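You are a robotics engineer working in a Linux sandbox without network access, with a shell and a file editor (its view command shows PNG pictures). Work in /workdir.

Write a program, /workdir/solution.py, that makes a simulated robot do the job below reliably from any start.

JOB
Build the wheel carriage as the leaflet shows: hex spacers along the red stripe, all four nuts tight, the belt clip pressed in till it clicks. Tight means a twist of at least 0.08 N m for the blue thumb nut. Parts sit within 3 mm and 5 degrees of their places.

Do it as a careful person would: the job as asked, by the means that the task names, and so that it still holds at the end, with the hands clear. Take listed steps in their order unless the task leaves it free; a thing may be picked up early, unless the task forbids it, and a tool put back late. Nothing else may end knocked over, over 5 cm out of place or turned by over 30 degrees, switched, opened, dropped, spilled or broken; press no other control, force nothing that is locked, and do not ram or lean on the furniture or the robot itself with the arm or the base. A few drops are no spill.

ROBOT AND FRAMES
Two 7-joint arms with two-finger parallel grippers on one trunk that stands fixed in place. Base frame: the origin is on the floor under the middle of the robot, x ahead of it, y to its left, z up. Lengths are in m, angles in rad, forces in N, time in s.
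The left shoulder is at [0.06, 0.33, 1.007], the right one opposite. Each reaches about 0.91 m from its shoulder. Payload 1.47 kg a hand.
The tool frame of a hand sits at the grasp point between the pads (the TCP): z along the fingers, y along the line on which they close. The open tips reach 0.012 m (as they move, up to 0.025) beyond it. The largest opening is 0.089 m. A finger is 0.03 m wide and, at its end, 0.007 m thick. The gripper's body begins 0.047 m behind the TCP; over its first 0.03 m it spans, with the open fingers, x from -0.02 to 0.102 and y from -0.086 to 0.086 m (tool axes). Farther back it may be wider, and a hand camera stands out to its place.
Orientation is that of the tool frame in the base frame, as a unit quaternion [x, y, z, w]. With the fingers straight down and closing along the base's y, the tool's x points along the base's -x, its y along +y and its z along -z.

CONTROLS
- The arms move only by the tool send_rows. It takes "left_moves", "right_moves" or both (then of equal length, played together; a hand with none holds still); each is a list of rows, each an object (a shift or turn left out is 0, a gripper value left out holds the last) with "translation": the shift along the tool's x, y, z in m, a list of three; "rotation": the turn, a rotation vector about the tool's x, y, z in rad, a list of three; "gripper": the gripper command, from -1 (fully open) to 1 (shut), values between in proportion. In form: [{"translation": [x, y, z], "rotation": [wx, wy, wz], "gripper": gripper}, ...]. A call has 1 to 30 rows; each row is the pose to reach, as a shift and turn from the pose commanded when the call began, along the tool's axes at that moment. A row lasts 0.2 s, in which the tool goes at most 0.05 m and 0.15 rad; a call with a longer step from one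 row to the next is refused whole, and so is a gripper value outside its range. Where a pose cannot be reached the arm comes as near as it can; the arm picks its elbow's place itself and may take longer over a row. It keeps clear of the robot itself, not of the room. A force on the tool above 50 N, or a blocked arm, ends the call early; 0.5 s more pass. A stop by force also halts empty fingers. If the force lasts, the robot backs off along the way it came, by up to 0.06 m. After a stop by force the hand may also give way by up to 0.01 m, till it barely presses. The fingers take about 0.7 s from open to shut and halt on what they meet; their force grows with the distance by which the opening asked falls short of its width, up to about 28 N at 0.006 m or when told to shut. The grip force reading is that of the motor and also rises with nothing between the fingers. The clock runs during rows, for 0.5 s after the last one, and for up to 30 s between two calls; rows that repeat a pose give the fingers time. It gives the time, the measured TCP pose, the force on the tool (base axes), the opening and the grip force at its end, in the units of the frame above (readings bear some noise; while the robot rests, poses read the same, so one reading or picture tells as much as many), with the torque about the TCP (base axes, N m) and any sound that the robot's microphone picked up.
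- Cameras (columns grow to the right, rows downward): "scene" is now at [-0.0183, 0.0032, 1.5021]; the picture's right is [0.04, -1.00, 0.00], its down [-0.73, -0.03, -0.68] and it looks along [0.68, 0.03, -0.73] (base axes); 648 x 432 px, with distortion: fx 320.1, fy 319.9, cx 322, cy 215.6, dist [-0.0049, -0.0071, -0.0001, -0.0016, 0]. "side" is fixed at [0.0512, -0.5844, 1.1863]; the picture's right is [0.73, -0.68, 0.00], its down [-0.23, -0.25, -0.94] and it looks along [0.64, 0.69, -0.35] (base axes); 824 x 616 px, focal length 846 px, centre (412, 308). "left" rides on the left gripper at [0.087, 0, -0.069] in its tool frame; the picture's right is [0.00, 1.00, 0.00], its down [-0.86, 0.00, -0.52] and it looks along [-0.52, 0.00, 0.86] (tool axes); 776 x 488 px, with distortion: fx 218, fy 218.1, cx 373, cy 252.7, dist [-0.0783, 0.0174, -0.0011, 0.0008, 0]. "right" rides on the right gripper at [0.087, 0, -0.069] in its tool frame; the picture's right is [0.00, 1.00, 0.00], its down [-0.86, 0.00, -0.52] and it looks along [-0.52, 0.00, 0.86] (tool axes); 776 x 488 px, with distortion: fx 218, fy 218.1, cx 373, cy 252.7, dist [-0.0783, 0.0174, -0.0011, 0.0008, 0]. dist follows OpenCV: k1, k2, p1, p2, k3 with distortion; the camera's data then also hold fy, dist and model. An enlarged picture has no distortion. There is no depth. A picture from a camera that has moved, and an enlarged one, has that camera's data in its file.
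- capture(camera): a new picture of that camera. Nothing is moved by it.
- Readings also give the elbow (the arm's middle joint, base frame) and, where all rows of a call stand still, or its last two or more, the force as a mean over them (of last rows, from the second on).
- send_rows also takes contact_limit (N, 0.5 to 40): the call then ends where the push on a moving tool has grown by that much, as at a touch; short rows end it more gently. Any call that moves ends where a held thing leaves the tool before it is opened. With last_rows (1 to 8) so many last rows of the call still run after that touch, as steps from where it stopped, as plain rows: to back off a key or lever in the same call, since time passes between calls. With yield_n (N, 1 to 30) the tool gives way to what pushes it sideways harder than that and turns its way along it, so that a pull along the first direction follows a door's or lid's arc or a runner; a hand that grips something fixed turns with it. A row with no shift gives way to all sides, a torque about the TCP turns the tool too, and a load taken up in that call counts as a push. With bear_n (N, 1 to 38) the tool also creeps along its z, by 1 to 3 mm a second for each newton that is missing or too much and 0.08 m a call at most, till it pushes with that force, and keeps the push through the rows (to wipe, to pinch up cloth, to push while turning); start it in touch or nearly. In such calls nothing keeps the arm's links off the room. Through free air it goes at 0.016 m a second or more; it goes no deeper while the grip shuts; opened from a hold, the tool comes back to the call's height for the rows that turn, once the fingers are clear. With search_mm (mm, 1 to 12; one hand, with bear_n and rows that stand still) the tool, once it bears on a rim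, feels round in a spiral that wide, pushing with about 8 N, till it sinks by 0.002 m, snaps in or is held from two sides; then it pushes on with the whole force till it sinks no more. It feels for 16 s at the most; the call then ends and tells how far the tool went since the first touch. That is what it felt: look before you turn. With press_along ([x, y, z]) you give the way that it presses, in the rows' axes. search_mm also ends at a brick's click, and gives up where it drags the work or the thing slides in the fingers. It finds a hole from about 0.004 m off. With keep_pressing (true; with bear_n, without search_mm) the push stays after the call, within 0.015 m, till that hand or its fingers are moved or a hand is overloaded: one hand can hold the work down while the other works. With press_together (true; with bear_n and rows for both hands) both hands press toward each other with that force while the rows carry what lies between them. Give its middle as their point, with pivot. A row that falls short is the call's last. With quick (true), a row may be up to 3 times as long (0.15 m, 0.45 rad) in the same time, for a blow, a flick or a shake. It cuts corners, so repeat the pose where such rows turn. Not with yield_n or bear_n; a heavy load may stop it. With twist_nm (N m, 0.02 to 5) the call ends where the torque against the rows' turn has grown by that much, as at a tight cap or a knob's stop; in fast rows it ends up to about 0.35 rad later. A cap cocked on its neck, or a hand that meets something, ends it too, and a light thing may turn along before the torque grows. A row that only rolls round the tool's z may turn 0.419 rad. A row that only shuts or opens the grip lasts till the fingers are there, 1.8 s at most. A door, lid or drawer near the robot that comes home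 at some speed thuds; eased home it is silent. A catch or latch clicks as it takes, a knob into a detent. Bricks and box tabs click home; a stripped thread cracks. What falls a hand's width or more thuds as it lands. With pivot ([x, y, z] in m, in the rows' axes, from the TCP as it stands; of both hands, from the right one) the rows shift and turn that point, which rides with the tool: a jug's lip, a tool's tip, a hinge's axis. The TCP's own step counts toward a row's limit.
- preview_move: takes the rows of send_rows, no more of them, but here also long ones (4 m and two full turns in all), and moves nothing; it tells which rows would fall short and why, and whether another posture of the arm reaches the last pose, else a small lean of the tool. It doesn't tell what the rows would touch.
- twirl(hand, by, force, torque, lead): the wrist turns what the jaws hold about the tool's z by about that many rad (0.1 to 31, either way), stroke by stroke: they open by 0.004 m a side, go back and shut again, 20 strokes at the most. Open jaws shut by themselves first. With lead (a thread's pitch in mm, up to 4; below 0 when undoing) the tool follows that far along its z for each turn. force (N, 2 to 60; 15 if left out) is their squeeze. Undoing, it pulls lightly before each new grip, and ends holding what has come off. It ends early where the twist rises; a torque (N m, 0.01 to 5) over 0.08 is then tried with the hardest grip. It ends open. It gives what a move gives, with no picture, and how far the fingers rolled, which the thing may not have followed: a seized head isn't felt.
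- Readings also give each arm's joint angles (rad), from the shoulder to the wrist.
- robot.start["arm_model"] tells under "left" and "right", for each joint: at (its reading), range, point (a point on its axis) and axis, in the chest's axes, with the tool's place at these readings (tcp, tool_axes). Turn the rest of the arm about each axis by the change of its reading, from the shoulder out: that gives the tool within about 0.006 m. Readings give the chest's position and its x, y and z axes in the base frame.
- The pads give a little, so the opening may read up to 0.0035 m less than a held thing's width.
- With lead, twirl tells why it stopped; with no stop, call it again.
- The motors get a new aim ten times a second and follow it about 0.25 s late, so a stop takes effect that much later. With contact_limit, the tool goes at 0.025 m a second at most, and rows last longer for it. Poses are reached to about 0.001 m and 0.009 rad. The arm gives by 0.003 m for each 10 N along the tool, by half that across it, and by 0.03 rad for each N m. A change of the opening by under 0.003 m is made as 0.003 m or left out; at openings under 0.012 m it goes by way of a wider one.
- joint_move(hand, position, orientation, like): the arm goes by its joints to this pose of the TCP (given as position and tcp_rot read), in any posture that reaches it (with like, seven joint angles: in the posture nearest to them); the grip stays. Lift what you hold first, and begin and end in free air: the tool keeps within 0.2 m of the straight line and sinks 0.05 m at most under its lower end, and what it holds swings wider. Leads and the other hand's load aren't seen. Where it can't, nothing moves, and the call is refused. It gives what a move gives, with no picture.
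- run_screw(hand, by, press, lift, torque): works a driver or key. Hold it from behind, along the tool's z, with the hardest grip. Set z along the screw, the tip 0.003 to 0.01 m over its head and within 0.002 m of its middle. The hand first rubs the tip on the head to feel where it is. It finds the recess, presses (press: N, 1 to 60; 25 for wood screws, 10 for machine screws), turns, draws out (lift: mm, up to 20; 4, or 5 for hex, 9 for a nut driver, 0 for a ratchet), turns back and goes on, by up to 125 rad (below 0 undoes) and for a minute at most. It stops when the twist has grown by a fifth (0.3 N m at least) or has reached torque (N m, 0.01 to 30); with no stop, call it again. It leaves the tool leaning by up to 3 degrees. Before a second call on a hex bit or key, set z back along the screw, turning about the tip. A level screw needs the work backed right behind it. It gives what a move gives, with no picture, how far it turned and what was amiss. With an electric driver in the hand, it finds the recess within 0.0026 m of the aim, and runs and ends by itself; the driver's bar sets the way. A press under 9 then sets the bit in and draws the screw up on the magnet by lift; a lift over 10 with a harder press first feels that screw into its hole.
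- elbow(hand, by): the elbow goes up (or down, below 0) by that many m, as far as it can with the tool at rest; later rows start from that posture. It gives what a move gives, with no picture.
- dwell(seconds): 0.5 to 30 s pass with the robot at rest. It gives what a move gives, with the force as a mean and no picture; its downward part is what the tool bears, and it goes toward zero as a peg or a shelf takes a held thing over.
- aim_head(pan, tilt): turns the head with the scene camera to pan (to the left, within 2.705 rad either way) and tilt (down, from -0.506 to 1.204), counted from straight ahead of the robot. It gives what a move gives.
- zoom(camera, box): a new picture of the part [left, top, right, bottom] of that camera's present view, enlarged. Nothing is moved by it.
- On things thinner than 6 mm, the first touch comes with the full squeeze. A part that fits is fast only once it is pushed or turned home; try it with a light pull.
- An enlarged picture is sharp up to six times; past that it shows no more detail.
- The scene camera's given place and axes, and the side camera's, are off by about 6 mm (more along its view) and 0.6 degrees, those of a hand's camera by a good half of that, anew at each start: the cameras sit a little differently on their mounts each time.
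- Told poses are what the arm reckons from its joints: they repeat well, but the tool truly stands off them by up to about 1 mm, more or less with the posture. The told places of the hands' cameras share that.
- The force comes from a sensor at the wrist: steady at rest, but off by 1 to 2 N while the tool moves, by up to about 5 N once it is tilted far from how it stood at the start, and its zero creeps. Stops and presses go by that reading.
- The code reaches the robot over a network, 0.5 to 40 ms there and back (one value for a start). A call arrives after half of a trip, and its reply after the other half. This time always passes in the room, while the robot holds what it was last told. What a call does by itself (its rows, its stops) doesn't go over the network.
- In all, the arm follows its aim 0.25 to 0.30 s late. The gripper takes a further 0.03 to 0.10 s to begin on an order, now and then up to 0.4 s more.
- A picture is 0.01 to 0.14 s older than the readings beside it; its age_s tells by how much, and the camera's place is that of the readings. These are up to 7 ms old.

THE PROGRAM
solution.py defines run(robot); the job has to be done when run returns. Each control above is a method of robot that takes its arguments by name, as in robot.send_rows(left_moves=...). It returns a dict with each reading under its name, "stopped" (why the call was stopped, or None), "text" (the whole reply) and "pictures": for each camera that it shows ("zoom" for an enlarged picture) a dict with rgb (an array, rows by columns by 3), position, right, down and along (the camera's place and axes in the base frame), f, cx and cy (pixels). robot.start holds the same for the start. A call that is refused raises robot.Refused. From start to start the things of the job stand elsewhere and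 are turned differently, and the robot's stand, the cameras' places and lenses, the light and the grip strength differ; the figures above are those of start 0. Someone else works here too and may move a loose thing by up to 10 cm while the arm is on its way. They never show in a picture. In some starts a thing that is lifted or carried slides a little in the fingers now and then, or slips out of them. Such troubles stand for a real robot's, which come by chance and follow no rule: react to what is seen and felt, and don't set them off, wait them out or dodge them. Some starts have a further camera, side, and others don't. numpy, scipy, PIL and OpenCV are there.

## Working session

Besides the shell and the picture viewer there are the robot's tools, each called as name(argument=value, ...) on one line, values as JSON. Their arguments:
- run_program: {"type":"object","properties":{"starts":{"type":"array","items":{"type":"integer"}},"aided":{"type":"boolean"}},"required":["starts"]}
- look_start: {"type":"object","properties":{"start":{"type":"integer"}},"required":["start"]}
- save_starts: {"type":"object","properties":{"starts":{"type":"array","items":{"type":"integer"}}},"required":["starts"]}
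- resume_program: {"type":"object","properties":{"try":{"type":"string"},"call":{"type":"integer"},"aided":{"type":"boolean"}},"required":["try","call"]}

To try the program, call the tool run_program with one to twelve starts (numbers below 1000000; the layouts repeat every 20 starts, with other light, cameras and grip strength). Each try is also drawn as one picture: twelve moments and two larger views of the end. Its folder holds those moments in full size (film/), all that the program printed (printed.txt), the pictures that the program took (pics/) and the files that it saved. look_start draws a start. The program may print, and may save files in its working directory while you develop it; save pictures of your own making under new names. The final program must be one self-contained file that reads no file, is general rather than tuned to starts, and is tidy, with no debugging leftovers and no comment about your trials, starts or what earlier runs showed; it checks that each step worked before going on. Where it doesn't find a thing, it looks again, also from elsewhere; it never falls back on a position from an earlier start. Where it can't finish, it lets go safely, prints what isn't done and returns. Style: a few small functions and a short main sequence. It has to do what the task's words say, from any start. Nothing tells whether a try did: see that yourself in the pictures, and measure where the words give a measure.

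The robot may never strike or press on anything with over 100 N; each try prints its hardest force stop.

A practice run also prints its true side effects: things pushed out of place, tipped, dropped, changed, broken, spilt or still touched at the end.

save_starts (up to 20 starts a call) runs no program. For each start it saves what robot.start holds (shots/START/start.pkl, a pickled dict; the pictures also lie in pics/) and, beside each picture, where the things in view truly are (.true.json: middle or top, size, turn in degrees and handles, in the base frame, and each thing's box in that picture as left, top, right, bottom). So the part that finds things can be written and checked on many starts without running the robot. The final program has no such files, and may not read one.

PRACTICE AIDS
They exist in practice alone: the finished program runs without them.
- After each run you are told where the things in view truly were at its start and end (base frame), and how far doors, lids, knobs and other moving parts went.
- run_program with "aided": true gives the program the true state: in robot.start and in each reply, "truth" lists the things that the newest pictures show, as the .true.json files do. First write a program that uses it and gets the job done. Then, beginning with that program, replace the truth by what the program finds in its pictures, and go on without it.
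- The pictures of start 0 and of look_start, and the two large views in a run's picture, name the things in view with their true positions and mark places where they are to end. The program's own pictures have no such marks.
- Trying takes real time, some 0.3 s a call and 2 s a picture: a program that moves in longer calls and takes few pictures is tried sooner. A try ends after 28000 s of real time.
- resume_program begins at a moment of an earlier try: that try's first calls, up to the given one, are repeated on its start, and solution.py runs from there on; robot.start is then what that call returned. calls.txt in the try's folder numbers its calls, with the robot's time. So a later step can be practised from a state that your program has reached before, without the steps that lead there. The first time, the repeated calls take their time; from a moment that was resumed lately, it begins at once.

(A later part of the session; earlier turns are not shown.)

run_program(starts=[52,53,55,56,57,58,59,60,61,62,63,67], aided=false)

```text
start 52: the program ran to its end; ended at 1132 s after 569 calls; force stops 0; side effects: none; picture: runs/034_start52/film.png
truly, at the start (base frame, m): carriage base plate middle [0.742, 0.011, 0.774], turned -89.0 degrees; round spacer middle [0.625, 0.104, 0.752], turned -89.0 degrees; round spacer middle [0.623, 0.196, 0.752], turned -89.0 degrees; black guide wheel middle [0.634, -0.081, 0.753], turned -89.0 degrees; round spacer middle [0.624, 0.15, 0.752], turned -89.0 degrees; round spacer middle [0.623, 0.242, 0.752], turned -89.0 degrees; black guide wheel middle [0.635, -0.136, 0.753], turned -89.0 degrees; brass hex spacer middle [0.68, 0.105, 0.752], turned -89.0 degrees; brass hex spacer middle [0.678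, 0.197, 0.752], turned -89.0 degrees; black guide wheel middle [0.636, -0.191, 0.753], turned -89.0 degrees; brass hex spacer middle [0.679, 0.151, 0.752], turned -89.0 degrees; brass hex spacer middle [0.677, 0.243, 0.752], turned -89.0 degrees; black guide wheel middle [0.637, -0.246, 0.753], turned -89.0 degrees; carriage top plate middle [0.794, 0.187, 0.762], turned -89.0 degrees; blue thumb nut middle [0.699, -0.084, 0.754], turned -89.0 degrees; blue thumb nut middle [0.7, -0.136, 0.754], turned -89.0 degrees
truly, at the end (base frame, m): carriage base plate middle [0.622, 0.009, 0.774], turned -91.0 degrees; round spacer middle [0.602, 0.041, 0.76], turned -73.0 degrees; round spacer middle [0.603, 0.041, 0.78], turned -82.0 degrees; black guide wheel middle [0.642, 0.041, 0.77], turned -108.0 degrees; round spacer middle [0.602, -0.022, 0.76], turned -77.0 degrees; round spacer middle [0.601, -0.023, 0.78], turned -87.0 degrees; black guide wheel middle [0.642, -0.023, 0.77], turned -101.0 degrees; brass hex spacer middle [0.642, 0.041, 0.76], turned -91.0 degrees; brass hex spacer middle [0.642, 0.041, 0.78], turned -90.0 degrees; black guide wheel middle [0.602, 0.041, 0.77], turned -100.0 degrees; brass hex spacer middle [0.642, -0.023, 0.76], turned -89.0 degrees; brass hex spacer middle [0.642, -0.023, 0.78], turned -89.0 degrees; black guide wheel middle [0.602, -0.023, 0.77], turned -2.0 degrees; carriage top plate middle [0.622, 0.01, 0.79], turned -91.0 degrees; blue thumb nut middle [0.642, 0.041, 0.796], turned -103.0 degrees; blue thumb nut middle [0.642, -0.023, 0.796], turned -102.0 degrees
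The wheel carriage is built.

start 53: the program ran to its end; ended at 1165 s after 575 calls; force stops 0; side effects: none; picture: runs/034_start53/film.png
truly, at the start (base frame, m): carriage base plate middle [0.74, -0.01, 0.774], turned -89.0 degrees; round spacer middle [0.624, 0.083, 0.752], turned -89.0 degrees; round spacer middle [0.622, 0.175, 0.752], turned -89.0 degrees; black guide wheel middle [0.632, -0.102, 0.753], turned -89.0 degrees; round spacer middle [0.623, 0.129, 0.752], turned -89.0 degrees; round spacer middle [0.621, 0.221, 0.752], turned -89.0 degrees; black guide wheel middle [0.633, -0.157, 0.753], turned -89.0 degrees; brass hex spacer middle [0.679, 0.084, 0.752], turned -89.0 degrees; brass hex spacer middle [0.677, 0.176, 0.752], turned -89.0 degrees; black guide wheel middle [0.634, -0.212, 0.753], turned -89.0 degrees; brass hex spacer middle [0.678, 0.13, 0.752], turned -89.0 degrees; brass hex spacer middle [0.676, 0.222, 0.752], turned -89.0 degrees; black guide wheel middle [0.635, -0.267, 0.753], turned -89.0 degrees; carriage top plate middle [0.792, 0.166, 0.762], turned -89.0 degrees; blue thumb nut middle [0.697, -0.106, 0.754], turned -89.0 degrees; blue thumb nut middle [0.698, -0.158, 0.754], turned -89.0 degrees
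truly, at the end (base frame, m): carriage base plate middle [0.621, -0.015, 0.774], turned -91.0 degrees; round spacer middle [0.601, 0.018, 0.76], turned -70.0 degrees; round spacer middle [0.601, 0.018, 0.78], turned -80.0 degrees; black guide wheel middle [0.642, 0.016, 0.77], turned -109.0 degrees; round spacer middle [0.6, -0.047, 0.76], turned -72.0 degrees; round spacer middle [0.6, -0.047, 0.78], turned -86.0 degrees; black guide wheel middle [0.64, -0.047, 0.77], turned -100.0 degrees; brass hex spacer middle [0.641, 0.016, 0.76], turned -92.0 degrees; brass hex spacer middle [0.642, 0.016, 0.78], turned -92.0 degrees; black guide wheel middle [0.601, 0.018, 0.77], turned -70.0 degrees; brass hex spacer middle [0.64, -0.047, 0.76], turned -90.0 degrees; brass hex spacer middle [0.64, -0.047, 0.78], turned -92.0 degrees; black guide wheel middle [0.6, -0.047, 0.77], turned -1.0 degrees; carriage top plate middle [0.621, -0.015, 0.79], turned -91.0 degrees; blue thumb nut middle [0.641, 0.016, 0.796], turned -97.0 degrees; blue thumb nut middle [0.64, -0.048, 0.796], turned -99.0 degrees
The wheel carriage is built.

start 55: the program ran to its end; ended at 1206 s after 608 calls; force stops 0; side effects: none; picture: runs/034_start55/film.png
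truly, at the start (base frame, m): carriage base plate middle [0.748, -0.003, 0.774], turned -89.0 degrees; round spacer middle [0.632, 0.09, 0.752], turned -89.0 degrees; round spacer middle [0.63, 0.182, 0.752], turned -89.0 degrees; black guide wheel middle [0.639, -0.094, 0.753], turned -89.0 degrees; round spacer middle [0.631, 0.136, 0.752], turned -89.0 degrees; round spacer middle [0.63, 0.228, 0.752], turned -89.0 degrees; black guide wheel middle [0.64, -0.149, 0.753], turned -89.0 degrees; brass hex spacer middle [0.687, 0.091, 0.752], turned -89.0 degrees; brass hex spacer middle [0.685, 0.183, 0.752], turned -89.0 degrees; black guide wheel middle [0.641, -0.204, 0.753], turned -89.0 degrees; brass hex spacer middle [0.686, 0.137, 0.752], turned -89.0 degrees; brass hex spacer middle [0.685, 0.229, 0.752], turned -89.0 degrees; black guide wheel middle [0.642, -0.259, 0.753], turned -89.0 degrees; carriage top plate middle [0.8, 0.173, 0.762], turned -89.0 degrees; blue thumb nut middle [0.704, -0.098, 0.754], turned -89.0 degrees; blue thumb nut middle [0.705, -0.15, 0.754], turned -89.0 degrees
truly, at the end (base frame, m): carriage base plate middle [0.628, -0.005, 0.774], turned -93.0 degrees; round spacer middle [0.61, 0.028, 0.76], turned -74.0 degrees; round spacer middle [0.61, 0.028, 0.78], turned -83.0 degrees; black guide wheel middle [0.65, 0.026, 0.77], turned -109.0 degrees; round spacer middle [0.606, -0.036, 0.76], turned -78.0 degrees; round spacer middle [0.606, -0.036, 0.78], turned -86.0 degrees; black guide wheel middle [0.646, -0.038, 0.77], turned -104.0 degrees; brass hex spacer middle [0.65, 0.026, 0.76], turned -88.0 degrees; brass hex spacer middle [0.646, -0.038, 0.78], turned -93.0 degrees; black guide wheel middle [0.61,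 0.028, 0.77], turned -100.0 degrees; brass hex spacer middle [0.646, -0.038, 0.76], turned -92.0 degrees; brass hex spacer middle [0.65, 0.026, 0.78], turned -94.0 degrees; black guide wheel middle [0.606, -0.036, 0.77], turned -2.0 degrees; carriage top plate middle [0.629, -0.005, 0.79], turned -93.0 degrees; blue thumb nut middle [0.65, 0.026, 0.796], turned -105.0 degrees; blue thumb nut middle [0.646, -0.038, 0.796], turned -104.0 degrees
Setback in fitting a hex spacer: the fingers met something beside the hex.
The wheel carriage is built.

start 56: the program ran to its end; ended at 1170 s after 589 calls; force stops 0; side effects: none; picture: runs/034_start56/film.png
truly, at the start (base frame, m): carriage base plate middle [0.748, -0.007, 0.774], turned -91.0 degrees; round spacer middle [0.635, 0.09, 0.752], turned -91.0 degrees; round spacer middle [0.637, 0.182, 0.752], turned -91.0 degrees; black guide wheel middle [0.635, -0.095, 0.753], turned -91.0 degrees; round spacer middle [0.636, 0.136, 0.752], turned -91.0 degrees; round spacer middle [0.639, 0.228, 0.752], turned -91.0 degrees; black guide wheel middle [0.634, -0.15, 0.753], turned -91.0 degrees; brass hex spacer middle [0.69, 0.089, 0.752], turned -91.0 degrees; brass hex spacer middle [0.692, 0.181, 0.752], turned -91.0 degrees; black guide wheel middle [0.633, -0.205, 0.753], turned -91.0 degrees; brass hex spacer middle [0.691, 0.135, 0.752], turned -91.0 degrees; brass hex spacer middle [0.694, 0.227, 0.752], turned -91.0 degrees; black guide wheel middle [0.631, -0.26, 0.753], turned -91.0 degrees; carriage top plate middle [0.807, 0.166, 0.762], turned -91.0 degrees; blue thumb nut middle [0.7, -0.101, 0.754], turned -91.0 degrees; blue thumb nut middle [0.699, -0.153, 0.754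], turned -91.0 degrees
truly, at the end (base frame, m): carriage base plate middle [0.622, -0.004, 0.774], turned -98.0 degrees; round spacer middle [0.608, 0.03, 0.76], turned -79.0 degrees; round spacer middle [0.607, 0.03, 0.78], turned -91.0 degrees; black guide wheel middle [0.647, 0.024, 0.77], turned -119.0 degrees; round spacer middle [0.598, -0.033, 0.76], turned -87.0 degrees; round spacer middle [0.598, -0.033, 0.78], turned -58.0 degrees; black guide wheel middle [0.607, 0.03, 0.77], turned -112.0 degrees; brass hex spacer middle [0.647, 0.024, 0.76], turned -97.0 degrees; brass hex spacer middle [0.647, 0.024, 0.78], turned -97.0 degrees; black guide wheel middle [0.638, -0.039, 0.77], turned -105.0 degrees; brass hex spacer middle [0.638, -0.039, 0.76], turned -97.0 degrees; brass hex spacer middle [0.638, -0.039, 0.78], turned -99.0 degrees; black guide wheel middle [0.598, -0.033, 0.77], turned -13.0 degrees; carriage top plate middle [0.623, -0.004, 0.79], turned -98.0 degrees; blue thumb nut middle [0.647, 0.024, 0.796], turned -119.0 degrees; blue thumb nut middle [0.638, -0.039, 0.796], turned -106.0 degrees
Setback in fitting the top plate: a part slipped out of the fingers.
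The wheel carriage is built.

start 57: the program ran to its end; ended at 1189 s after 604 calls; force stops 0; side effects: none; picture: runs/034_start57/film.png
truly, at the start (base frame, m): carriage base plate middle [0.748, -0.008, 0.774], turned -89.0 degrees; round spacer middle [0.631, 0.086, 0.752], turned -89.0 degrees; round spacer middle [0.63, 0.178, 0.752], turned -89.0 degrees; black guide wheel middle [0.639, -0.099, 0.753], turned -89.0 degrees; round spacer middle [0.63, 0.132, 0.752], turned -89.0 degrees; round spacer middle [0.629, 0.224, 0.752], turned -89.0 degrees; black guide wheel middle [0.64, -0.154, 0.753], turned -89.0 degrees; brass hex spacer middle [0.686, 0.087, 0.752], turned -89.0 degrees; brass hex spacer middle [0.685, 0.179, 0.752], turned -89.0 degrees; black guide wheel middle [0.641, -0.209, 0.753], turned -89.0 degrees; brass hex spacer middle [0.685, 0.133, 0.752], turned -89.0 degrees; brass hex spacer middle [0.684, 0.225, 0.752], turned -89.0 degrees; black guide wheel middle [0.641, -0.264, 0.753], turned -89.0 degrees; carriage top plate middle [0.8, 0.168, 0.762], turned -89.0 degrees; blue thumb nut middle [0.704, -0.103, 0.754], turned -89.0 degrees; blue thumb nut middle [0.705, -0.155, 0.754], turned -89.0 degrees
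truly, at the end (base frame, m): carriage base plate middle [0.621, -0.014, 0.774], turned -91.0 degrees; round spacer middle [0.602, 0.019, 0.76], turned -72.0 degrees; round spacer middle [0.602, 0.019, 0.78], turned -79.0 degrees; black guide wheel middle [0.642, 0.018, 0.77], turned -107.0 degrees; round spacer middle [0.6, -0.045, 0.76], turned -74.0 degrees; round spacer middle [0.6, -0.045, 0.78], turned -85.0 degrees; black guide wheel middle [0.641, -0.046, 0.77], turned -101.0 degrees; brass hex spacer middle [0.642, 0.018, 0.76], turned -93.0 degrees; brass hex spacer middle [0.642, 0.017, 0.78], turned -93.0 degrees; black guide wheel middle [0.602, 0.019, 0.77], turned -142.0 degrees; brass hex spacer middle [0.641, -0.046, 0.76], turned -90.0 degrees; brass hex spacer middle [0.641, -0.046, 0.78], turned -89.0 degrees; black guide wheel middle [0.6, -0.045, 0.77], turned -2.0 degrees; carriage top plate middle [0.621, -0.014, 0.79], turned -92.0 degrees; blue thumb nut middle [0.642, 0.018, 0.796], turned -97.0 degrees; blue thumb nut middle [0.641, -0.046, 0.796], turned -102.0 degrees
Setback in fitting a wheel: a part slipped out of the fingers.
Setback in pressing the clip in: the clip is not in its place.
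The wheel carriage is built.

start 58: the program ran to its end; ended at 1175 s after 579 calls; force stops 0; side effects: none; picture: runs/034_start58/film.png
truly, at the start (base frame, m): carriage base plate middle [0.733, -0.005, 0.774], turned -93.0 degrees; round spacer middle [0.623, 0.096, 0.752], turned -93.0 degrees; round spacer middle [0.628, 0.188, 0.752], turned -93.0 degrees; black guide wheel middle [0.619, -0.089, 0.753], turned -93.0 degrees; round spacer middle [0.625, 0.142, 0.752], turned -93.0 degrees; round spacer middle [0.63, 0.234, 0.752], turned -93.0 degrees; black guide wheel middle [0.616, -0.144, 0.753], turned -93.0 degrees; brass hex spacer middle [0.678, 0.093, 0.752], turned -93.0 degrees; brass hex spacer middle [0.683, 0.185, 0.752], turned -93.0 degrees; black guide wheel middle [0.613, -0.199, 0.753], turned -93.0 degrees; brass hex spacer middle [0.68, 0.139, 0.752], turned -93.0 degrees; brass hex spacer middle [0.685, 0.231, 0.752], turned -93.0 degrees; black guide wheel middle [0.611, -0.254, 0.753], turned -93.0 degrees; carriage top plate middle [0.797, 0.167, 0.762], turned -93.0 degrees; blue thumb nut middle [0.684, -0.097, 0.754], turned -93.0 degrees; blue thumb nut middle [0.681, -0.149, 0.754], turned -93.0 degrees
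truly, at the end (base frame, m): carriage base plate middle [0.627, -0.004, 0.774], turned -94.0 degrees; round spacer middle [0.609, 0.03, 0.76], turned -78.0 degrees; round spacer middle [0.609, 0.03, 0.78], turned -88.0 degrees; black guide wheel middle [0.649, 0.027, 0.77], turned -58.0 degrees; round spacer middle [0.604, -0.034, 0.76], turned -87.0 degrees; round spacer middle [0.605, -0.034, 0.78], turned -95.0 degrees; black guide wheel middle [0.644, -0.037, 0.77], turned -111.0 degrees; brass hex spacer middle [0.65, 0.027, 0.76], turned -96.0 degrees; brass hex spacer middle [0.649, 0.027, 0.78], turned -97.0 degrees; black guide wheel middle [0.609, 0.03, 0.77], turned -105.0 degrees; brass hex spacer middle [0.644, -0.037, 0.76], turned -95.0 degrees; brass hex spacer middle [0.645, -0.037, 0.78], turned -101.0 degrees; black guide wheel middle [0.604, -0.034, 0.77], turned -27.0 degrees; carriage top plate middle [0.627, -0.003, 0.79], turned -94.0 degrees; blue thumb nut middle [0.649, 0.027, 0.796], turned -114.0 degrees; blue thumb nut middle [0.645, -0.037, 0.796], turned -108.0 degrees
The wheel carriage is built.

start 59: the program ran to its end; ended at 1184 s after 599 calls; force stops 0; side effects: none; picture: runs/034_start59/film.png
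truly, at the start (base frame, m): carriage base plate middle [0.739, 0.007, 0.774], turned -91.0 degrees; round spacer middle [0.626, 0.105, 0.752], turned -91.0 degrees; round spacer middle [0.627, 0.197, 0.752], turned -91.0 degrees; black guide wheel middle [0.627, -0.08, 0.753], turned -91.0 degrees; round spacer middle [0.627, 0.151, 0.752], turned -91.0 degrees; round spacer middle [0.628, 0.243, 0.752], turned -91.0 degrees; black guide wheel middle [0.626, -0.135, 0.753], turned -91.0 degrees; brass hex spacer middle [0.681, 0.104, 0.752], turned -91.0 degrees; brass hex spacer middle [0.682, 0.195, 0.752], turned -91.0 degrees; black guide wheel middle [0.625, -0.19, 0.753], turned -91.0 degrees; brass hex spacer middle [0.682, 0.149, 0.752], turned -91.0 degrees; brass hex spacer middle [0.683, 0.241, 0.752], turned -91.0 degrees; black guide wheel middle [0.624, -0.245, 0.753], turned -91.0 degrees; carriage top plate middle [0.797, 0.181, 0.762], turned -91.0 degrees; blue thumb nut middle [0.692, -0.087, 0.754], turned -91.0 degrees; blue thumb nut middle [0.691, -0.139, 0.754], turned -91.0 degrees
truly, at the end (base frame, m): carriage base plate middle [0.631, 0.008, 0.774], turned -94.0 degrees; round spacer middle [0.614, 0.041, 0.76], turned -74.0 degrees; round spacer middle [0.614, 0.041, 0.78], turned -85.0 degrees; black guide wheel middle [0.654, 0.038, 0.77], turned -115.0 degrees; round spacer middle [0.609, -0.023, 0.76], turned -81.0 degrees; round spacer middle [0.609, -0.023, 0.78], turned -66.0 degrees; black guide wheel middle [0.649, -0.026, 0.77], turned -109.0 degrees; brass hex spacer middle [0.654, 0.038, 0.76], turned -95.0 degrees; brass hex spacer middle [0.654, 0.038, 0.78], turned -94.0 degrees; black guide wheel middle [0.614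, 0.041, 0.77], turned -105.0 degrees; brass hex spacer middle [0.649, -0.026, 0.76], turned -94.0 degrees; brass hex spacer middle [0.649, -0.026, 0.78], turned -94.0 degrees; black guide wheel middle [0.609, -0.023, 0.77], turned -43.0 degrees; carriage top plate middle [0.631, 0.008, 0.79], turned -94.0 degrees; blue thumb nut middle [0.653, 0.038, 0.796], turned -113.0 degrees; blue thumb nut middle [0.649, -0.026, 0.796], turned -108.0 degrees
Setback in fitting a wheel: a part slipped out of the fingers.
Setback in starting a nut: the nut is not in its place.
The wheel carriage is built.

start 60: the program ran to its end; ended at 1147 s after 582 calls; force stops 0; side effects: none; picture: runs/034_start60/film.png
truly, at the start (base frame, m): carriage base plate middle [0.735, -0.013, 0.774], turned -90.0 degrees; round spacer middle [0.62, 0.082, 0.752], turned -90.0 degrees; round spacer middle [0.619, 0.174, 0.752], turned -90.0 degrees; black guide wheel middle [0.625, -0.103, 0.753], turned -90.0 degrees; round spacer middle [0.62, 0.128, 0.752], turned -90.0 degrees; round spacer middle [0.619, 0.22, 0.752], turned -90.0 degrees; black guide wheel middle [0.625, -0.158, 0.753], turned -90.0 degrees; brass hex spacer middle [0.675, 0.082, 0.752], turned -90.0 degrees; brass hex spacer middle [0.674, 0.174, 0.752], turned -90.0 degrees; black guide wheel middle [0.625, -0.213, 0.753], turned -90.0 degrees; brass hex spacer middle [0.675, 0.128, 0.752], turned -90.0 degrees; brass hex spacer middle [0.674, 0.22, 0.752], turned -90.0 degrees; black guide wheel middle [0.625, -0.268, 0.753], turned -90.0 degrees; carriage top plate middle [0.789, 0.162, 0.762], turned -90.0 degrees; blue thumb nut middle [0.69, -0.108, 0.754], turned -90.0 degrees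; blue thumb nut middle [0.69, -0.16, 0.754], turned -90.0 degrees
truly, at the end (base frame, m): carriage base plate middle [0.622, -0.01, 0.774], turned -98.0 degrees; round spacer middle [0.607, 0.025, 0.76], turned -76.0 degrees; round spacer middle [0.607, 0.025, 0.78], turned -86.0 degrees; black guide wheel middle [0.646, 0.019, 0.77], turned -116.0 degrees; round spacer middle [0.598, -0.039, 0.76], turned -81.0 degrees; round spacer middle [0.598, -0.039, 0.78], turned -91.0 degrees; black guide wheel middle [0.638, -0.044, 0.77], turned -109.0 degrees; brass hex spacer middle [0.646, 0.019, 0.76], turned -98.0 degrees; brass hex spacer middle [0.646, 0.019, 0.78], turned -100.0 degrees; black guide wheel middle [0.607, 0.025, 0.77], turned -103.0 degrees; brass hex spacer middle [0.638, -0.044, 0.76], turned -96.0 degrees; brass hex spacer middle [0.638, -0.044, 0.78], turned -96.0 degrees; black guide wheel middle [0.598, -0.039, 0.77], turned -10.0 degrees; carriage top plate middle [0.622, -0.01, 0.79], turned -98.0 degrees; blue thumb nut middle [0.646, 0.019, 0.796], turned -112.0 degrees; blue thumb nut middle [0.638, -0.044, 0.796], turned -108.0 degrees
Setback in starting a nut: the nut is not in its place.
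The wheel carriage is built.

start 61: the program ran to its end; ended at 998 s after 922 calls; force stops 0; side effects: none; picture: runs/034_start61/film.png
truly, at the start (base frame, m): carriage base plate middle [0.729, -0.015, 0.774], turned -91.0 degrees; round spacer middle [0.617, 0.082, 0.752], turned -91.0 degrees; round spacer middle [0.619, 0.174, 0.752], turned -91.0 degrees; black guide wheel middle [0.617, -0.103, 0.753], turned -91.0 degrees; round spacer middle [0.618, 0.128, 0.752], turned -91.0 degrees; round spacer middle [0.62, 0.22, 0.752], turned -91.0 degrees; black guide wheel middle [0.616, -0.158, 0.753], turned -91.0 degrees; brass hex spacer middle [0.672, 0.081, 0.752], turned -91.0 degrees; brass hex spacer middle [0.674, 0.173, 0.752], turned -91.0 degrees; black guide wheel middle [0.615, -0.213, 0.753], turned -91.0 degrees; brass hex spacer middle [0.673, 0.127, 0.752], turned -91.0 degrees; brass hex spacer middle [0.675, 0.219, 0.752], turned -91.0 degrees; black guide wheel middle [0.613, -0.268, 0.753], turned -91.0 degrees; carriage top plate middle [0.788, 0.158, 0.762], turned -91.0 degrees; blue thumb nut middle [0.682, -0.109, 0.754], turned -91.0 degrees; blue thumb nut middle [0.681, -0.161, 0.754], turned -91.0 degrees
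truly, at the end (base frame, m): carriage base plate middle [0.622, -0.017, 0.774], turned -90.0 degrees; round spacer middle [0.602, 0.015, 0.76], turned -71.0 degrees; round spacer middle [0.619, 0.174, 0.752], turned -91.0 degrees; black guide wheel middle [0.642, 0.015, 0.77], turned -109.0 degrees; round spacer middle [0.602, -0.048, 0.76], turned -77.0 degrees; round spacer middle [0.62, 0.22, 0.752], turned -91.0 degrees; black guide wheel middle [0.641, -0.048, 0.77], turned -87.0 degrees; brass hex spacer middle [0.642, 0.015, 0.76], turned -90.0 degrees; brass hex spacer middle [0.642, 0.015, 0.78], turned -89.0 degrees; black guide wheel middle [0.602, 0.015, 0.77], turned -134.0 degrees; brass hex spacer middle [0.641, -0.049, 0.76], turned -90.0 degrees; brass hex spacer middle [0.642, 0.015, 0.789], turned -90.0 degrees; black guide wheel middle [0.602, -0.048, 0.77], turned -2.0 degrees; carriage top plate middle [0.788, 0.158, 0.762], turned -91.0 degrees; blue thumb nut middle [0.682, -0.109, 0.754], turned -91.0 degrees; blue thumb nut middle [0.681, -0.161, 0.754], turned -91.0 degrees
Setback in fitting a wheel: a part slipped out of the fingers.
Setback in fitting a hex spacer: the hex is not in its place.
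Setback in fitting a hex spacer: the hex is not in its place.
Setback in fitting a hex spacer: no hex is to be seen.
Setback in fitting a hex spacer: no hex is to be seen.
Setback in fitting a hex spacer: no hex is to be seen.
Setback in fitting a hex spacer: no hex is to be seen.
Setback in fitting a hex spacer: no hex is to be seen.
Setback in fitting a hex spacer: no hex is to be seen.
Setback in fitting a hex spacer: no hex is to be seen.
Setback in fitting a hex spacer: no hex is to be seen.
Not done: fitting a hex spacer, fitting a hex spacer, fitting a round spacer, fitting a round spacer, fitting the top plate, starting a nut, starting a nut, starting a nut, starting a nut, tightening the left nuts, tightening the right nuts, pressing the clip in, drawing the hands back.

start 62: the program ran to its end; ended at 1176 s after 593 calls; force stops 0; side effects: none; picture: runs/034_start62/film.png
truly, at the start (base frame, m): carriage base plate middle [0.741, -0.002, 0.774], turned -91.0 degrees; round spacer middle [0.627, 0.094, 0.752], turned -91.0 degrees; round spacer middle [0.628, 0.186, 0.752], turned -91.0 degrees; black guide wheel middle [0.63, -0.091, 0.753], turned -91.0 degrees; round spacer middle [0.627, 0.14, 0.752], turned -91.0 degrees; round spacer middle [0.628, 0.232, 0.752], turned -91.0 degrees; black guide wheel middle [0.63, -0.146, 0.753], turned -91.0 degrees; brass hex spacer middle [0.682, 0.094, 0.752], turned -91.0 degrees; brass hex spacer middle [0.683, 0.186, 0.752], turned -91.0 degrees; black guide wheel middle [0.629, -0.201, 0.753], turned -91.0 degrees; brass hex spacer middle [0.682, 0.14, 0.752], turned -91.0 degrees; brass hex spacer middle [0.683, 0.232, 0.752], turned -91.0 degrees; black guide wheel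 middle [0.629, -0.256, 0.753], turned -91.0 degrees; carriage top plate middle [0.798, 0.173, 0.762], turned -91.0 degrees; blue thumb nut middle [0.695, -0.096, 0.754], turned -91.0 degrees; blue thumb nut middle [0.695, -0.148, 0.754], turned -91.0 degrees
truly, at the end (base frame, m): carriage base plate middle [0.628, 0.0, 0.774], turned -94.0 degrees; round spacer middle [0.61, 0.033, 0.76], turned -73.0 degrees; round spacer middle [0.61, 0.033, 0.78], turned -83.0 degrees; black guide wheel middle [0.649, 0.03, 0.77], turned -113.0 degrees; round spacer middle [0.605, -0.031, 0.76], turned -81.0 degrees; round spacer middle [0.605, -0.031, 0.78], turned -93.0 degrees; black guide wheel middle [0.645, -0.033, 0.77], turned -108.0 degrees; brass hex spacer middle [0.649, 0.031, 0.76], turned -93.0 degrees; brass hex spacer middle [0.649, 0.03, 0.78], turned -92.0 degrees; black guide wheel middle [0.61, 0.033, 0.77], turned -101.0 degrees; brass hex spacer middle [0.646, -0.033, 0.76], turned -153.0 degrees; brass hex spacer middle [0.645, -0.033, 0.78], turned -94.0 degrees; black guide wheel middle [0.605, -0.031, 0.77], turned -6.0 degrees; carriage top plate middle [0.627, 0.0, 0.79], turned -94.0 degrees; blue thumb nut middle [0.65, 0.03, 0.796], turned -109.0 degrees; blue thumb nut middle [0.646, -0.034, 0.796], turned -105.0 degrees
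Setback in fitting a hex spacer: the grip missed the hex.
The wheel carriage is built.

start 63: the program ran to its end; ended at 1204 s after 594 calls; force stops 0; side effects: none; picture: runs/034_start63/film.png
truly, at the start (base frame, m): carriage base plate middle [0.738, -0.002, 0.774], turned -91.0 degrees; round spacer middle [0.624, 0.095, 0.752], turned -91.0 degrees; round spacer middle [0.625, 0.187, 0.752], turned -91.0 degrees; black guide wheel middle [0.626, -0.09, 0.753], turned -91.0 degrees; round spacer middle [0.625, 0.141, 0.752], turned -91.0 degrees; round spacer middle [0.626, 0.233, 0.752], turned -91.0 degrees; black guide wheel middle [0.626, -0.145, 0.753], turned -91.0 degrees; brass hex spacer middle [0.679, 0.094, 0.752], turned -91.0 degrees; brass hex spacer middle [0.68, 0.186, 0.752], turned -91.0 degrees; black guide wheel middle [0.625, -0.2, 0.753], turned -91.0 degrees; brass hex spacer middle [0.68, 0.14, 0.752], turned -91.0 degrees; brass hex spacer middle [0.681, 0.232, 0.752], turned -91.0 degrees; black guide wheel middle [0.624, -0.255, 0.753], turned -91.0 degrees; carriage top plate middle [0.795, 0.172, 0.762], turned -91.0 degrees; blue thumb nut middle [0.691, -0.096, 0.754], turned -91.0 degrees; blue thumb nut middle [0.691, -0.148, 0.754], turned -91.0 degrees
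truly, at the end (base frame, m): carriage base plate middle [0.626, -0.001, 0.774], turned -91.0 degrees; round spacer middle [0.607, 0.032, 0.76], turned -74.0 degrees; round spacer middle [0.607, 0.032, 0.78], turned -83.0 degrees; black guide wheel middle [0.647, 0.031, 0.77], turned -112.0 degrees; round spacer middle [0.606, -0.032, 0.76], turned 178.0 degrees; round spacer middle [0.606, -0.032, 0.78], turned -89.0 degrees; black guide wheel middle [0.646, -0.033, 0.77], turned -105.0 degrees; brass hex spacer middle [0.647, 0.031, 0.76], turned -91.0 degrees; brass hex spacer middle [0.647, 0.031, 0.78], turned -89.0 degrees; black guide wheel middle [0.607, 0.032, 0.77], turned -101.0 degrees; brass hex spacer middle [0.646, -0.033, 0.76], turned -91.0 degrees; brass hex spacer middle [0.646, -0.033, 0.78], turned -90.0 degrees; black guide wheel middle [0.606, -0.032, 0.77], turned -2.0 degrees; carriage top plate middle [0.626, 0.0, 0.79], turned -91.0 degrees; blue thumb nut middle [0.647, 0.031, 0.796], turned -108.0 degrees; blue thumb nut middle [0.646, -0.033, 0.796], turned -102.0 degrees
Setback in fitting a round spacer: the grip missed the round.
The wheel carriage is built.

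start 67: the program ran to its end; ended at 1141 s after 579 calls; force stops 0; side effects: none; picture: runs/034_start67/film.png
truly, at the start (base frame, m): carriage base plate middle [0.736, 0.006, 0.774], turned -94.0 degrees; round spacer middle [0.627, 0.108, 0.752], turned -94.0 degrees; round spacer middle [0.634, 0.2, 0.752], turned -94.0 degrees; black guide wheel middle [0.62, -0.077, 0.753], turned -94.0 degrees; round spacer middle [0.63, 0.154, 0.752], turned -94.0 degrees; round spacer middle [0.637, 0.246, 0.752], turned -94.0 degrees; black guide wheel middle [0.616, -0.131, 0.753], turned -94.0 degrees; brass hex spacer middle [0.682, 0.105, 0.752], turned -94.0 degrees; brass hex spacer middle [0.688, 0.197, 0.752], turned -94.0 degrees; black guide wheel middle [0.613, -0.186, 0.753], turned -94.0 degrees; brass hex spacer middle [0.685, 0.151, 0.752], turned -94.0 degrees; brass hex spacer middle [0.691, 0.242, 0.752], turned -94.0 degrees; black guide wheel middle [0.609, -0.241, 0.753], turned -94.0 degrees; carriage top plate middle [0.802, 0.177, 0.762], turned -94.0 degrees; blue thumb nut middle [0.684, -0.086, 0.754], turned -94.0 degrees; blue thumb nut middle [0.681, -0.138, 0.754], turned -94.0 degrees
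truly, at the end (base frame, m): carriage base plate middle [0.627, 0.004, 0.774], turned -94.0 degrees; round spacer middle [0.609, 0.037, 0.76], turned -80.0 degrees; round spacer middle [0.609, 0.037, 0.78], turned -91.0 degrees; black guide wheel middle [0.649, 0.034, 0.77], turned -103.0 degrees; round spacer middle [0.605, -0.027, 0.76], turned -85.0 degrees; round spacer middle [0.605, -0.027, 0.78], turned -95.0 degrees; black guide wheel middle [0.645, -0.029, 0.77], turned -114.0 degrees; brass hex spacer middle [0.649, 0.035, 0.76], turned -94.0 degrees; brass hex spacer middle [0.65, 0.034, 0.78], turned -101.0 degrees; black guide wheel middle [0.609, 0.037, 0.77], turned -106.0 degrees; brass hex spacer middle [0.645, -0.029, 0.76], turned -96.0 degrees; brass hex spacer middle [0.645, -0.03, 0.78], turned -97.0 degrees; black guide wheel middle [0.605, -0.027, 0.77], turned -10.0 degrees; carriage top plate middle [0.628, 0.003, 0.79], turned -94.0 degrees; blue thumb nut middle [0.65, 0.034, 0.796], turned -114.0 degrees; blue thumb nut middle [0.645, -0.03, 0.796], turned -108.0 degrees
The wheel carriage is built.
```

```bash
cd /workdir; cmp solution.py /tmp/sol_034.py && echo same; ls runs/034_start61; cat dev/pp.py; head -c 600 runs/034_start61/calls.txt; ls runs/034_start61/pics | wc -l
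```

```text
same
calls.txt
film
film.png
pics
printed.txt
solution.py
import sys,glob,json,cv2,numpy as np
sys.path.insert(0,'dev'); import lm
def pic(run,n):
    calls=[int(l.split()[0]) for l in open(f'runs/{run}/calls.txt') if l.split()[-1] in ('zoom','capture')]
    fs=sorted([f for f in glob.glob(f'runs/{run}/pics/*.json') if not f.split('/')[-1].startswith('000_')],key=lambda f:int(f.split('/')[-1].split('_')[0]))
    f=fs[calls.index(n)]
    p={k:(np.array(v) if isinstance(v,list) else v) for k,v in json.load(open(f)).items()}
    p['rgb']=np.ascontiguousarray(cv2.imread(f.replace('.json','.png'))[...,::-1]); return p
if __name__=='__main__':
    lm.pic=pic; lm.show(sys.argv[1],list(map(int,sys.argv[4:])),int(sys.argv[2]),float(sys.argv[3]))
1 2.0 s send_rows
2 3.4 s send_rows
3 5.1 s send_rows
4 6.5 s send_rows
5 10.7 s joint_move
6 13.3 s joint_move
7 15.4 s send_rows
8 15.5 s zoom
9 15.9 s zoom
10 18.3 s send_rows
11 18.4 s zoom
12 21.1 s send_rows
13 21.2 s zoom
14 24.8 s send_rows
15 24.8 s zoom
16 28.6 s send_rows
17 28.6 s zoom
18 31.3 s send_rows
19 31.3 s zoom
20 36.7 s send_rows
21 36.7 s zoom
22 39.9 s send_rows
23 40.0 s zoom
24 43.1 s send_rows
25 45.3 s send_rows
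26 45.3 s zoom
27 45.7 s zoom
28 48.2 s send_rows
29 48.2 s zoom
30 51.6 s send_rows
31 51.6 s zoom
32 55.7 s send_rows
33 55.7 s zoom
34 60.2 s send_rows
31278
```

View /workdir/runs/034_start61/film.png

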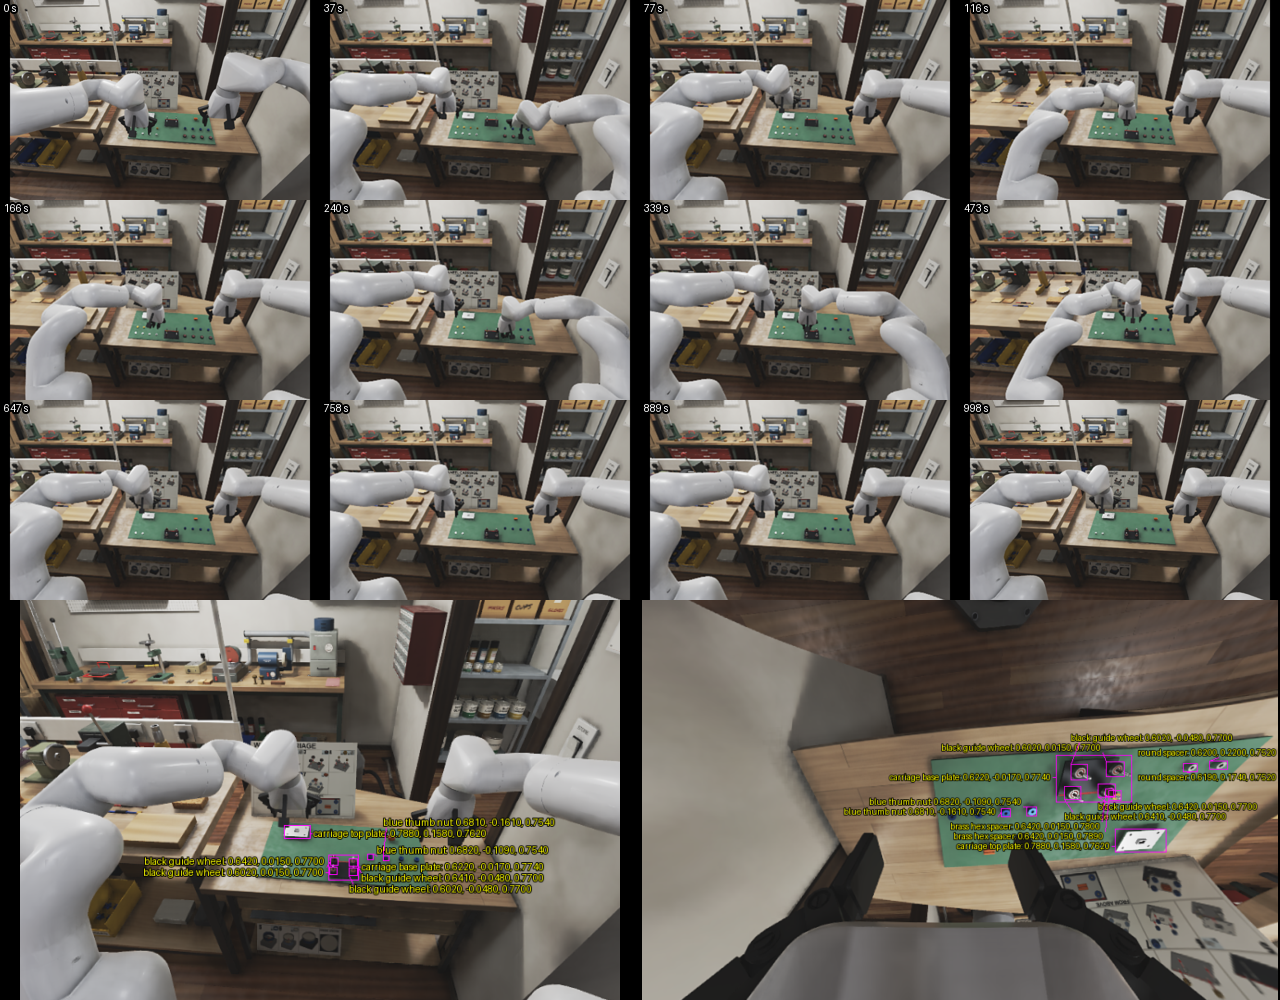

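```bash
cd /workdir; awk '$2>340 && $2<490' runs/034_start61/calls.txt | awk '{printf "%s:%s:%s  ", $1,$2,substr($4,1,4)}'; echo; cat dev/lm.py; cat dev/t23.py; cat dev/t22.py
```

```text
205:340.7:send  206:345.2:send  207:346.1:send  208:348.7:send  209:348.7:zoom  210:351.9:send  211:351.9:zoom  212:352.3:zoom  213:354.9:send  214:355.0:zoom  215:355.1:zoom  216:359.9:send  217:365.1:send  218:366.1:send  219:366.1:zoom  220:368.9:send  221:374.9:send  222:374.9:zoom  223:375.0:zoom  224:377.0:send  225:381.4:send  226:382.3:send  227:384.9:send  228:384.9:zoom  229:388.1:send  230:390.3:send  231:390.3:zoom  232:390.9:zoom  233:391.0:zoom  234:393.5:send  235:393.5:zoom  236:393.6:zoom  237:395.0:send  238:400.3:send  239:401.6:send  240:401.6:zoom  241:404.5:send  242:409.3:send  243:409.3:zoom  244:409.4:zoom  245:411.5:send  246:413.1:send  247:415.4:send  248:416.9:send  249:417.8:send  250:419.8:send  251:419.8:zoom  252:420.9:send  253:421.6:send  254:423.2:send  255:423.2:zoom  256:423.5:zoom  257:426.6:send  258:426.6:zoom  259:429.5:send  260:429.6:zoom  261:433.1:send  262:433.1:zoom  263:433.7:zoom  264:433.8:zoom  265:433.9:zoom  266:436.4:send  267:436.4:zoom  268:436.6:zoom  269:438.0:send  270:443.2:send  271:444.1:send  272:444.2:zoom  273:447.0:send  274:452.8:send  275:452.8:zoom  276:452.9:zoom  277:454.9:send  278:457.4:send  279:458.7:send  280:460.2:send  281:461.2:send  282:463.1:send  283:463.1:zoom  284:464.2:send  285:465.0:send  286:466.5:send  287:466.5:zoom  288:466.8:zoom  289:469.9:send  290:469.9:zoom  291:472.8:send  292:472.9:zoom  293:476.4:send  294:476.4:zoom  295:477.0:zoom  296:477.2:zoom  297:479.4:send  298:481.6:send  299:481.6:zoom  300:484.3:send  301:486.4:send  302:486.4:zoom  303:489.2:send  
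import sys,pickle,cv2,numpy as np
def grid(ims,cols):
    h=max(i.shape[0] for i in ims); w=max(i.shape[1] for i in ims)
    rows=(len(ims)+cols-1)//cols
    out=np.zeros((rows*h,cols*w,3),np.uint8)
    for k,i in enumerate(ims):
        r,c=divmod(k,cols); out[r*h:r*h+i.shape[0],c*w:c*w+i.shape[1]]=i
    return out
def put(ims,cols,name='dev/m.png'): cv2.imwrite(name,grid(ims,cols)[...,::-1])
def load(run): return pickle.load(open(f'runs/{run}/log.pkl','rb'))
import json,glob
def pic(run,n):
    calls=[int(l.split()[0]) for l in open(f'runs/{run}/log.txt') if l.split()[1:2] in (['zoom'],['capture']) and 'REFUSED' not in l]
    fs=sorted([f for f in glob.glob(f'runs/{run}/pics/*.json') if not f.split('/')[-1].startswith('000_')],key=lambda f:int(f.split('/')[-1].split('_')[0]))
    f=fs[len(fs)-len(calls)+calls.index(n)]
    p={k:(np.array(v) if isinstance(v,list) else v) for k,v in json.load(open(f)).items()}
    p['rgb']=np.ascontiguousarray(cv2.imread(f.replace('.json','.png'))[...,::-1]); return p
def show(run,ns,cols=2,scale=1.0):
    ims=[]
    for n in ns:
        im=cv2.resize(pic(run,n)['rgb'],None,fx=scale,fy=scale,interpolation=cv2.INTER_AREA); cv2.putText(im,str(n),(5,20),0,0.6,(255,255,0),2); ims.append(im)
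    put(ims,cols)
if __name__=='__main__': show(sys.argv[1],list(map(int,sys.argv[4:])),int(sys.argv[2]),float(sys.argv[3]))
import sys,json,cv2,glob,pickle; sys.path.insert(0,'dev'); sys.path.insert(0,'.')
import numpy as np, solution as S, pp
from multiprocessing import Pool
np.set_printoptions(suppress=True,linewidth=200,precision=1)
M=pickle.load(open('dev/mounts.pkl','rb'))
turn=np.array([[0,1,0],[-0.857,0,-0.515],[-0.515,0,0.857]]).T
def tool(p):
    ax=S.camera_axes(p)@turn.T; return p['position']-ax@[0.087,0,-0.069],ax
def cases(run):
    C=[l.split() for l in open(f'runs/{run}/calls.txt')]; T=''.join(c[-1][0] for c in C)
    j=max(int(c[0]) for c in C if c[-1]=='joint_move' and int(c[0])<len(C)-15)
    import re
    for m in re.finditer('(?=szzsssz)',T):
        i=m.start()+1
        if i<j: continue
        yield i+1,i+6,(i+9 if T[i+6:i+9]=='ssz' else None)
def job(run):
    mount,floor=M[run][1]; out=[]
    for a,b,c in cases(run):
        pa,pb=pp.pic(run,a),pp.pic(run,b); pos,ax=tool(pb)
        g=np.r_[(pos+S.TIP*ax[:,2])[:2],floor,S.heading(ax)]
        pose=S.locate(S.View(pa,mount),'clip',g,15*S.MM,0.7)
        if pose is None: out.append(f'{a}: none'); continue
        s=f'{run[9:]} {a}'
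        for name,f in FUN:
            p1=f(S.View(pb,mount),pose,4*S.MM)
            if p1 is None: s+=f' | {name} NONE'; continue
            d=lambda x,y: np.r_[(x-y)[:2]*1e3,S.wrap(x[3]-y[3],np.pi)*57.3]
            s+=f' | {name} {d(p1,pose)} '
            if c:
                pc=pp.pic(run,c); pos2,ax2=tool(pc); held=np.r_[pos2+ax2@ax.T@(p1[:3]-pos),S.heading(ax2@ax.T@S.spin(p1[3]))]
                p2=f(S.View(pc,mount),held,3*S.MM); s+=' NONE' if p2 is None else f' {d(p2,held)}'
        out.append(s)
    return ' ; '.join(out)
def old(v,g,span): return S.locate(v,'clip',g,span,0.25)
def new(v,g,span):
    p,q=S.best(S.fit(v,'clip',x,[0,1,3]) for x in [g]+S.search(v,'clip',g,span,np.radians([-4,0,4]),2,2*S.MM))
    return p if q>=0.25 else None
def new(v,g,span):
    h=S.Hand.__new__(S.Hand); h.position,h.axes=tool(v.picture); h.look=lambda *a: v
    return S.see_held(h,'clip',g,span)
FUN=[('new',new)]
if __name__=='__main__':
    with Pool(4) as P: print('\n'.join(P.map(job,[r for r in M if r[-2:] not in ('29','34')])))
import sys,json,cv2,glob,pickle; sys.path.insert(0,'dev'); sys.path.insert(0,'.')
import numpy as np, solution as S, pp
from multiprocessing import Pool
from types import SimpleNamespace as N
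def sp(run,n):
    p={k:(np.array(v) if isinstance(v,list) else v) for k,v in json.load(open(f'runs/{run}/pics/000_{n}.json')).items()}
    p['rgb']=np.ascontiguousarray(cv2.imread(f'runs/{run}/pics/000_{n}.png')[...,::-1]); return p
def job(run):
    Z=iter([int(l.split()[0]) for l in open(f'runs/{run}/calls.txt') if l.split()[-1]=='zoom'])
    st={'chest position':[0,0,1.007],'pictures':{n:sp(run,n) for n in ('scene','left','right')}}
    for n in ('left','right'): st.update({n+'_position':[0,0,1.],n+'_tcp_rot':[0,1,0,0],n+'_width':.08,n+'_joint angles':[0]*7})
    S.Hand.move=S.Hand.raise_elbow=S.Bench.hover=lambda *a,**k:True
    S.Hand.look=lambda h,*a: S.View(pp.pic(run,next(Z)),h.mount)
    b=S.Bench(N(start=st)); S.get_ready(b)
    return run,[(h.mount,h.floor) for h in b.hands]
if __name__=='__main__':
    with Pool(4) as P: M=dict(P.map(job,[r.split('/')[1] for r in sorted(glob.glob('runs/03[23]_*'))]))
    pickle.dump(M,open('dev/mounts.pkl','wb')); print([round(m[1][1]*1e3,1) for m in M.values()])
```

```bash
cd /workdir; python3 dev/pp.py 034_start61 3 0.6 243 244 251 255 256 258 260 283 287
```

```text
(no output)
```

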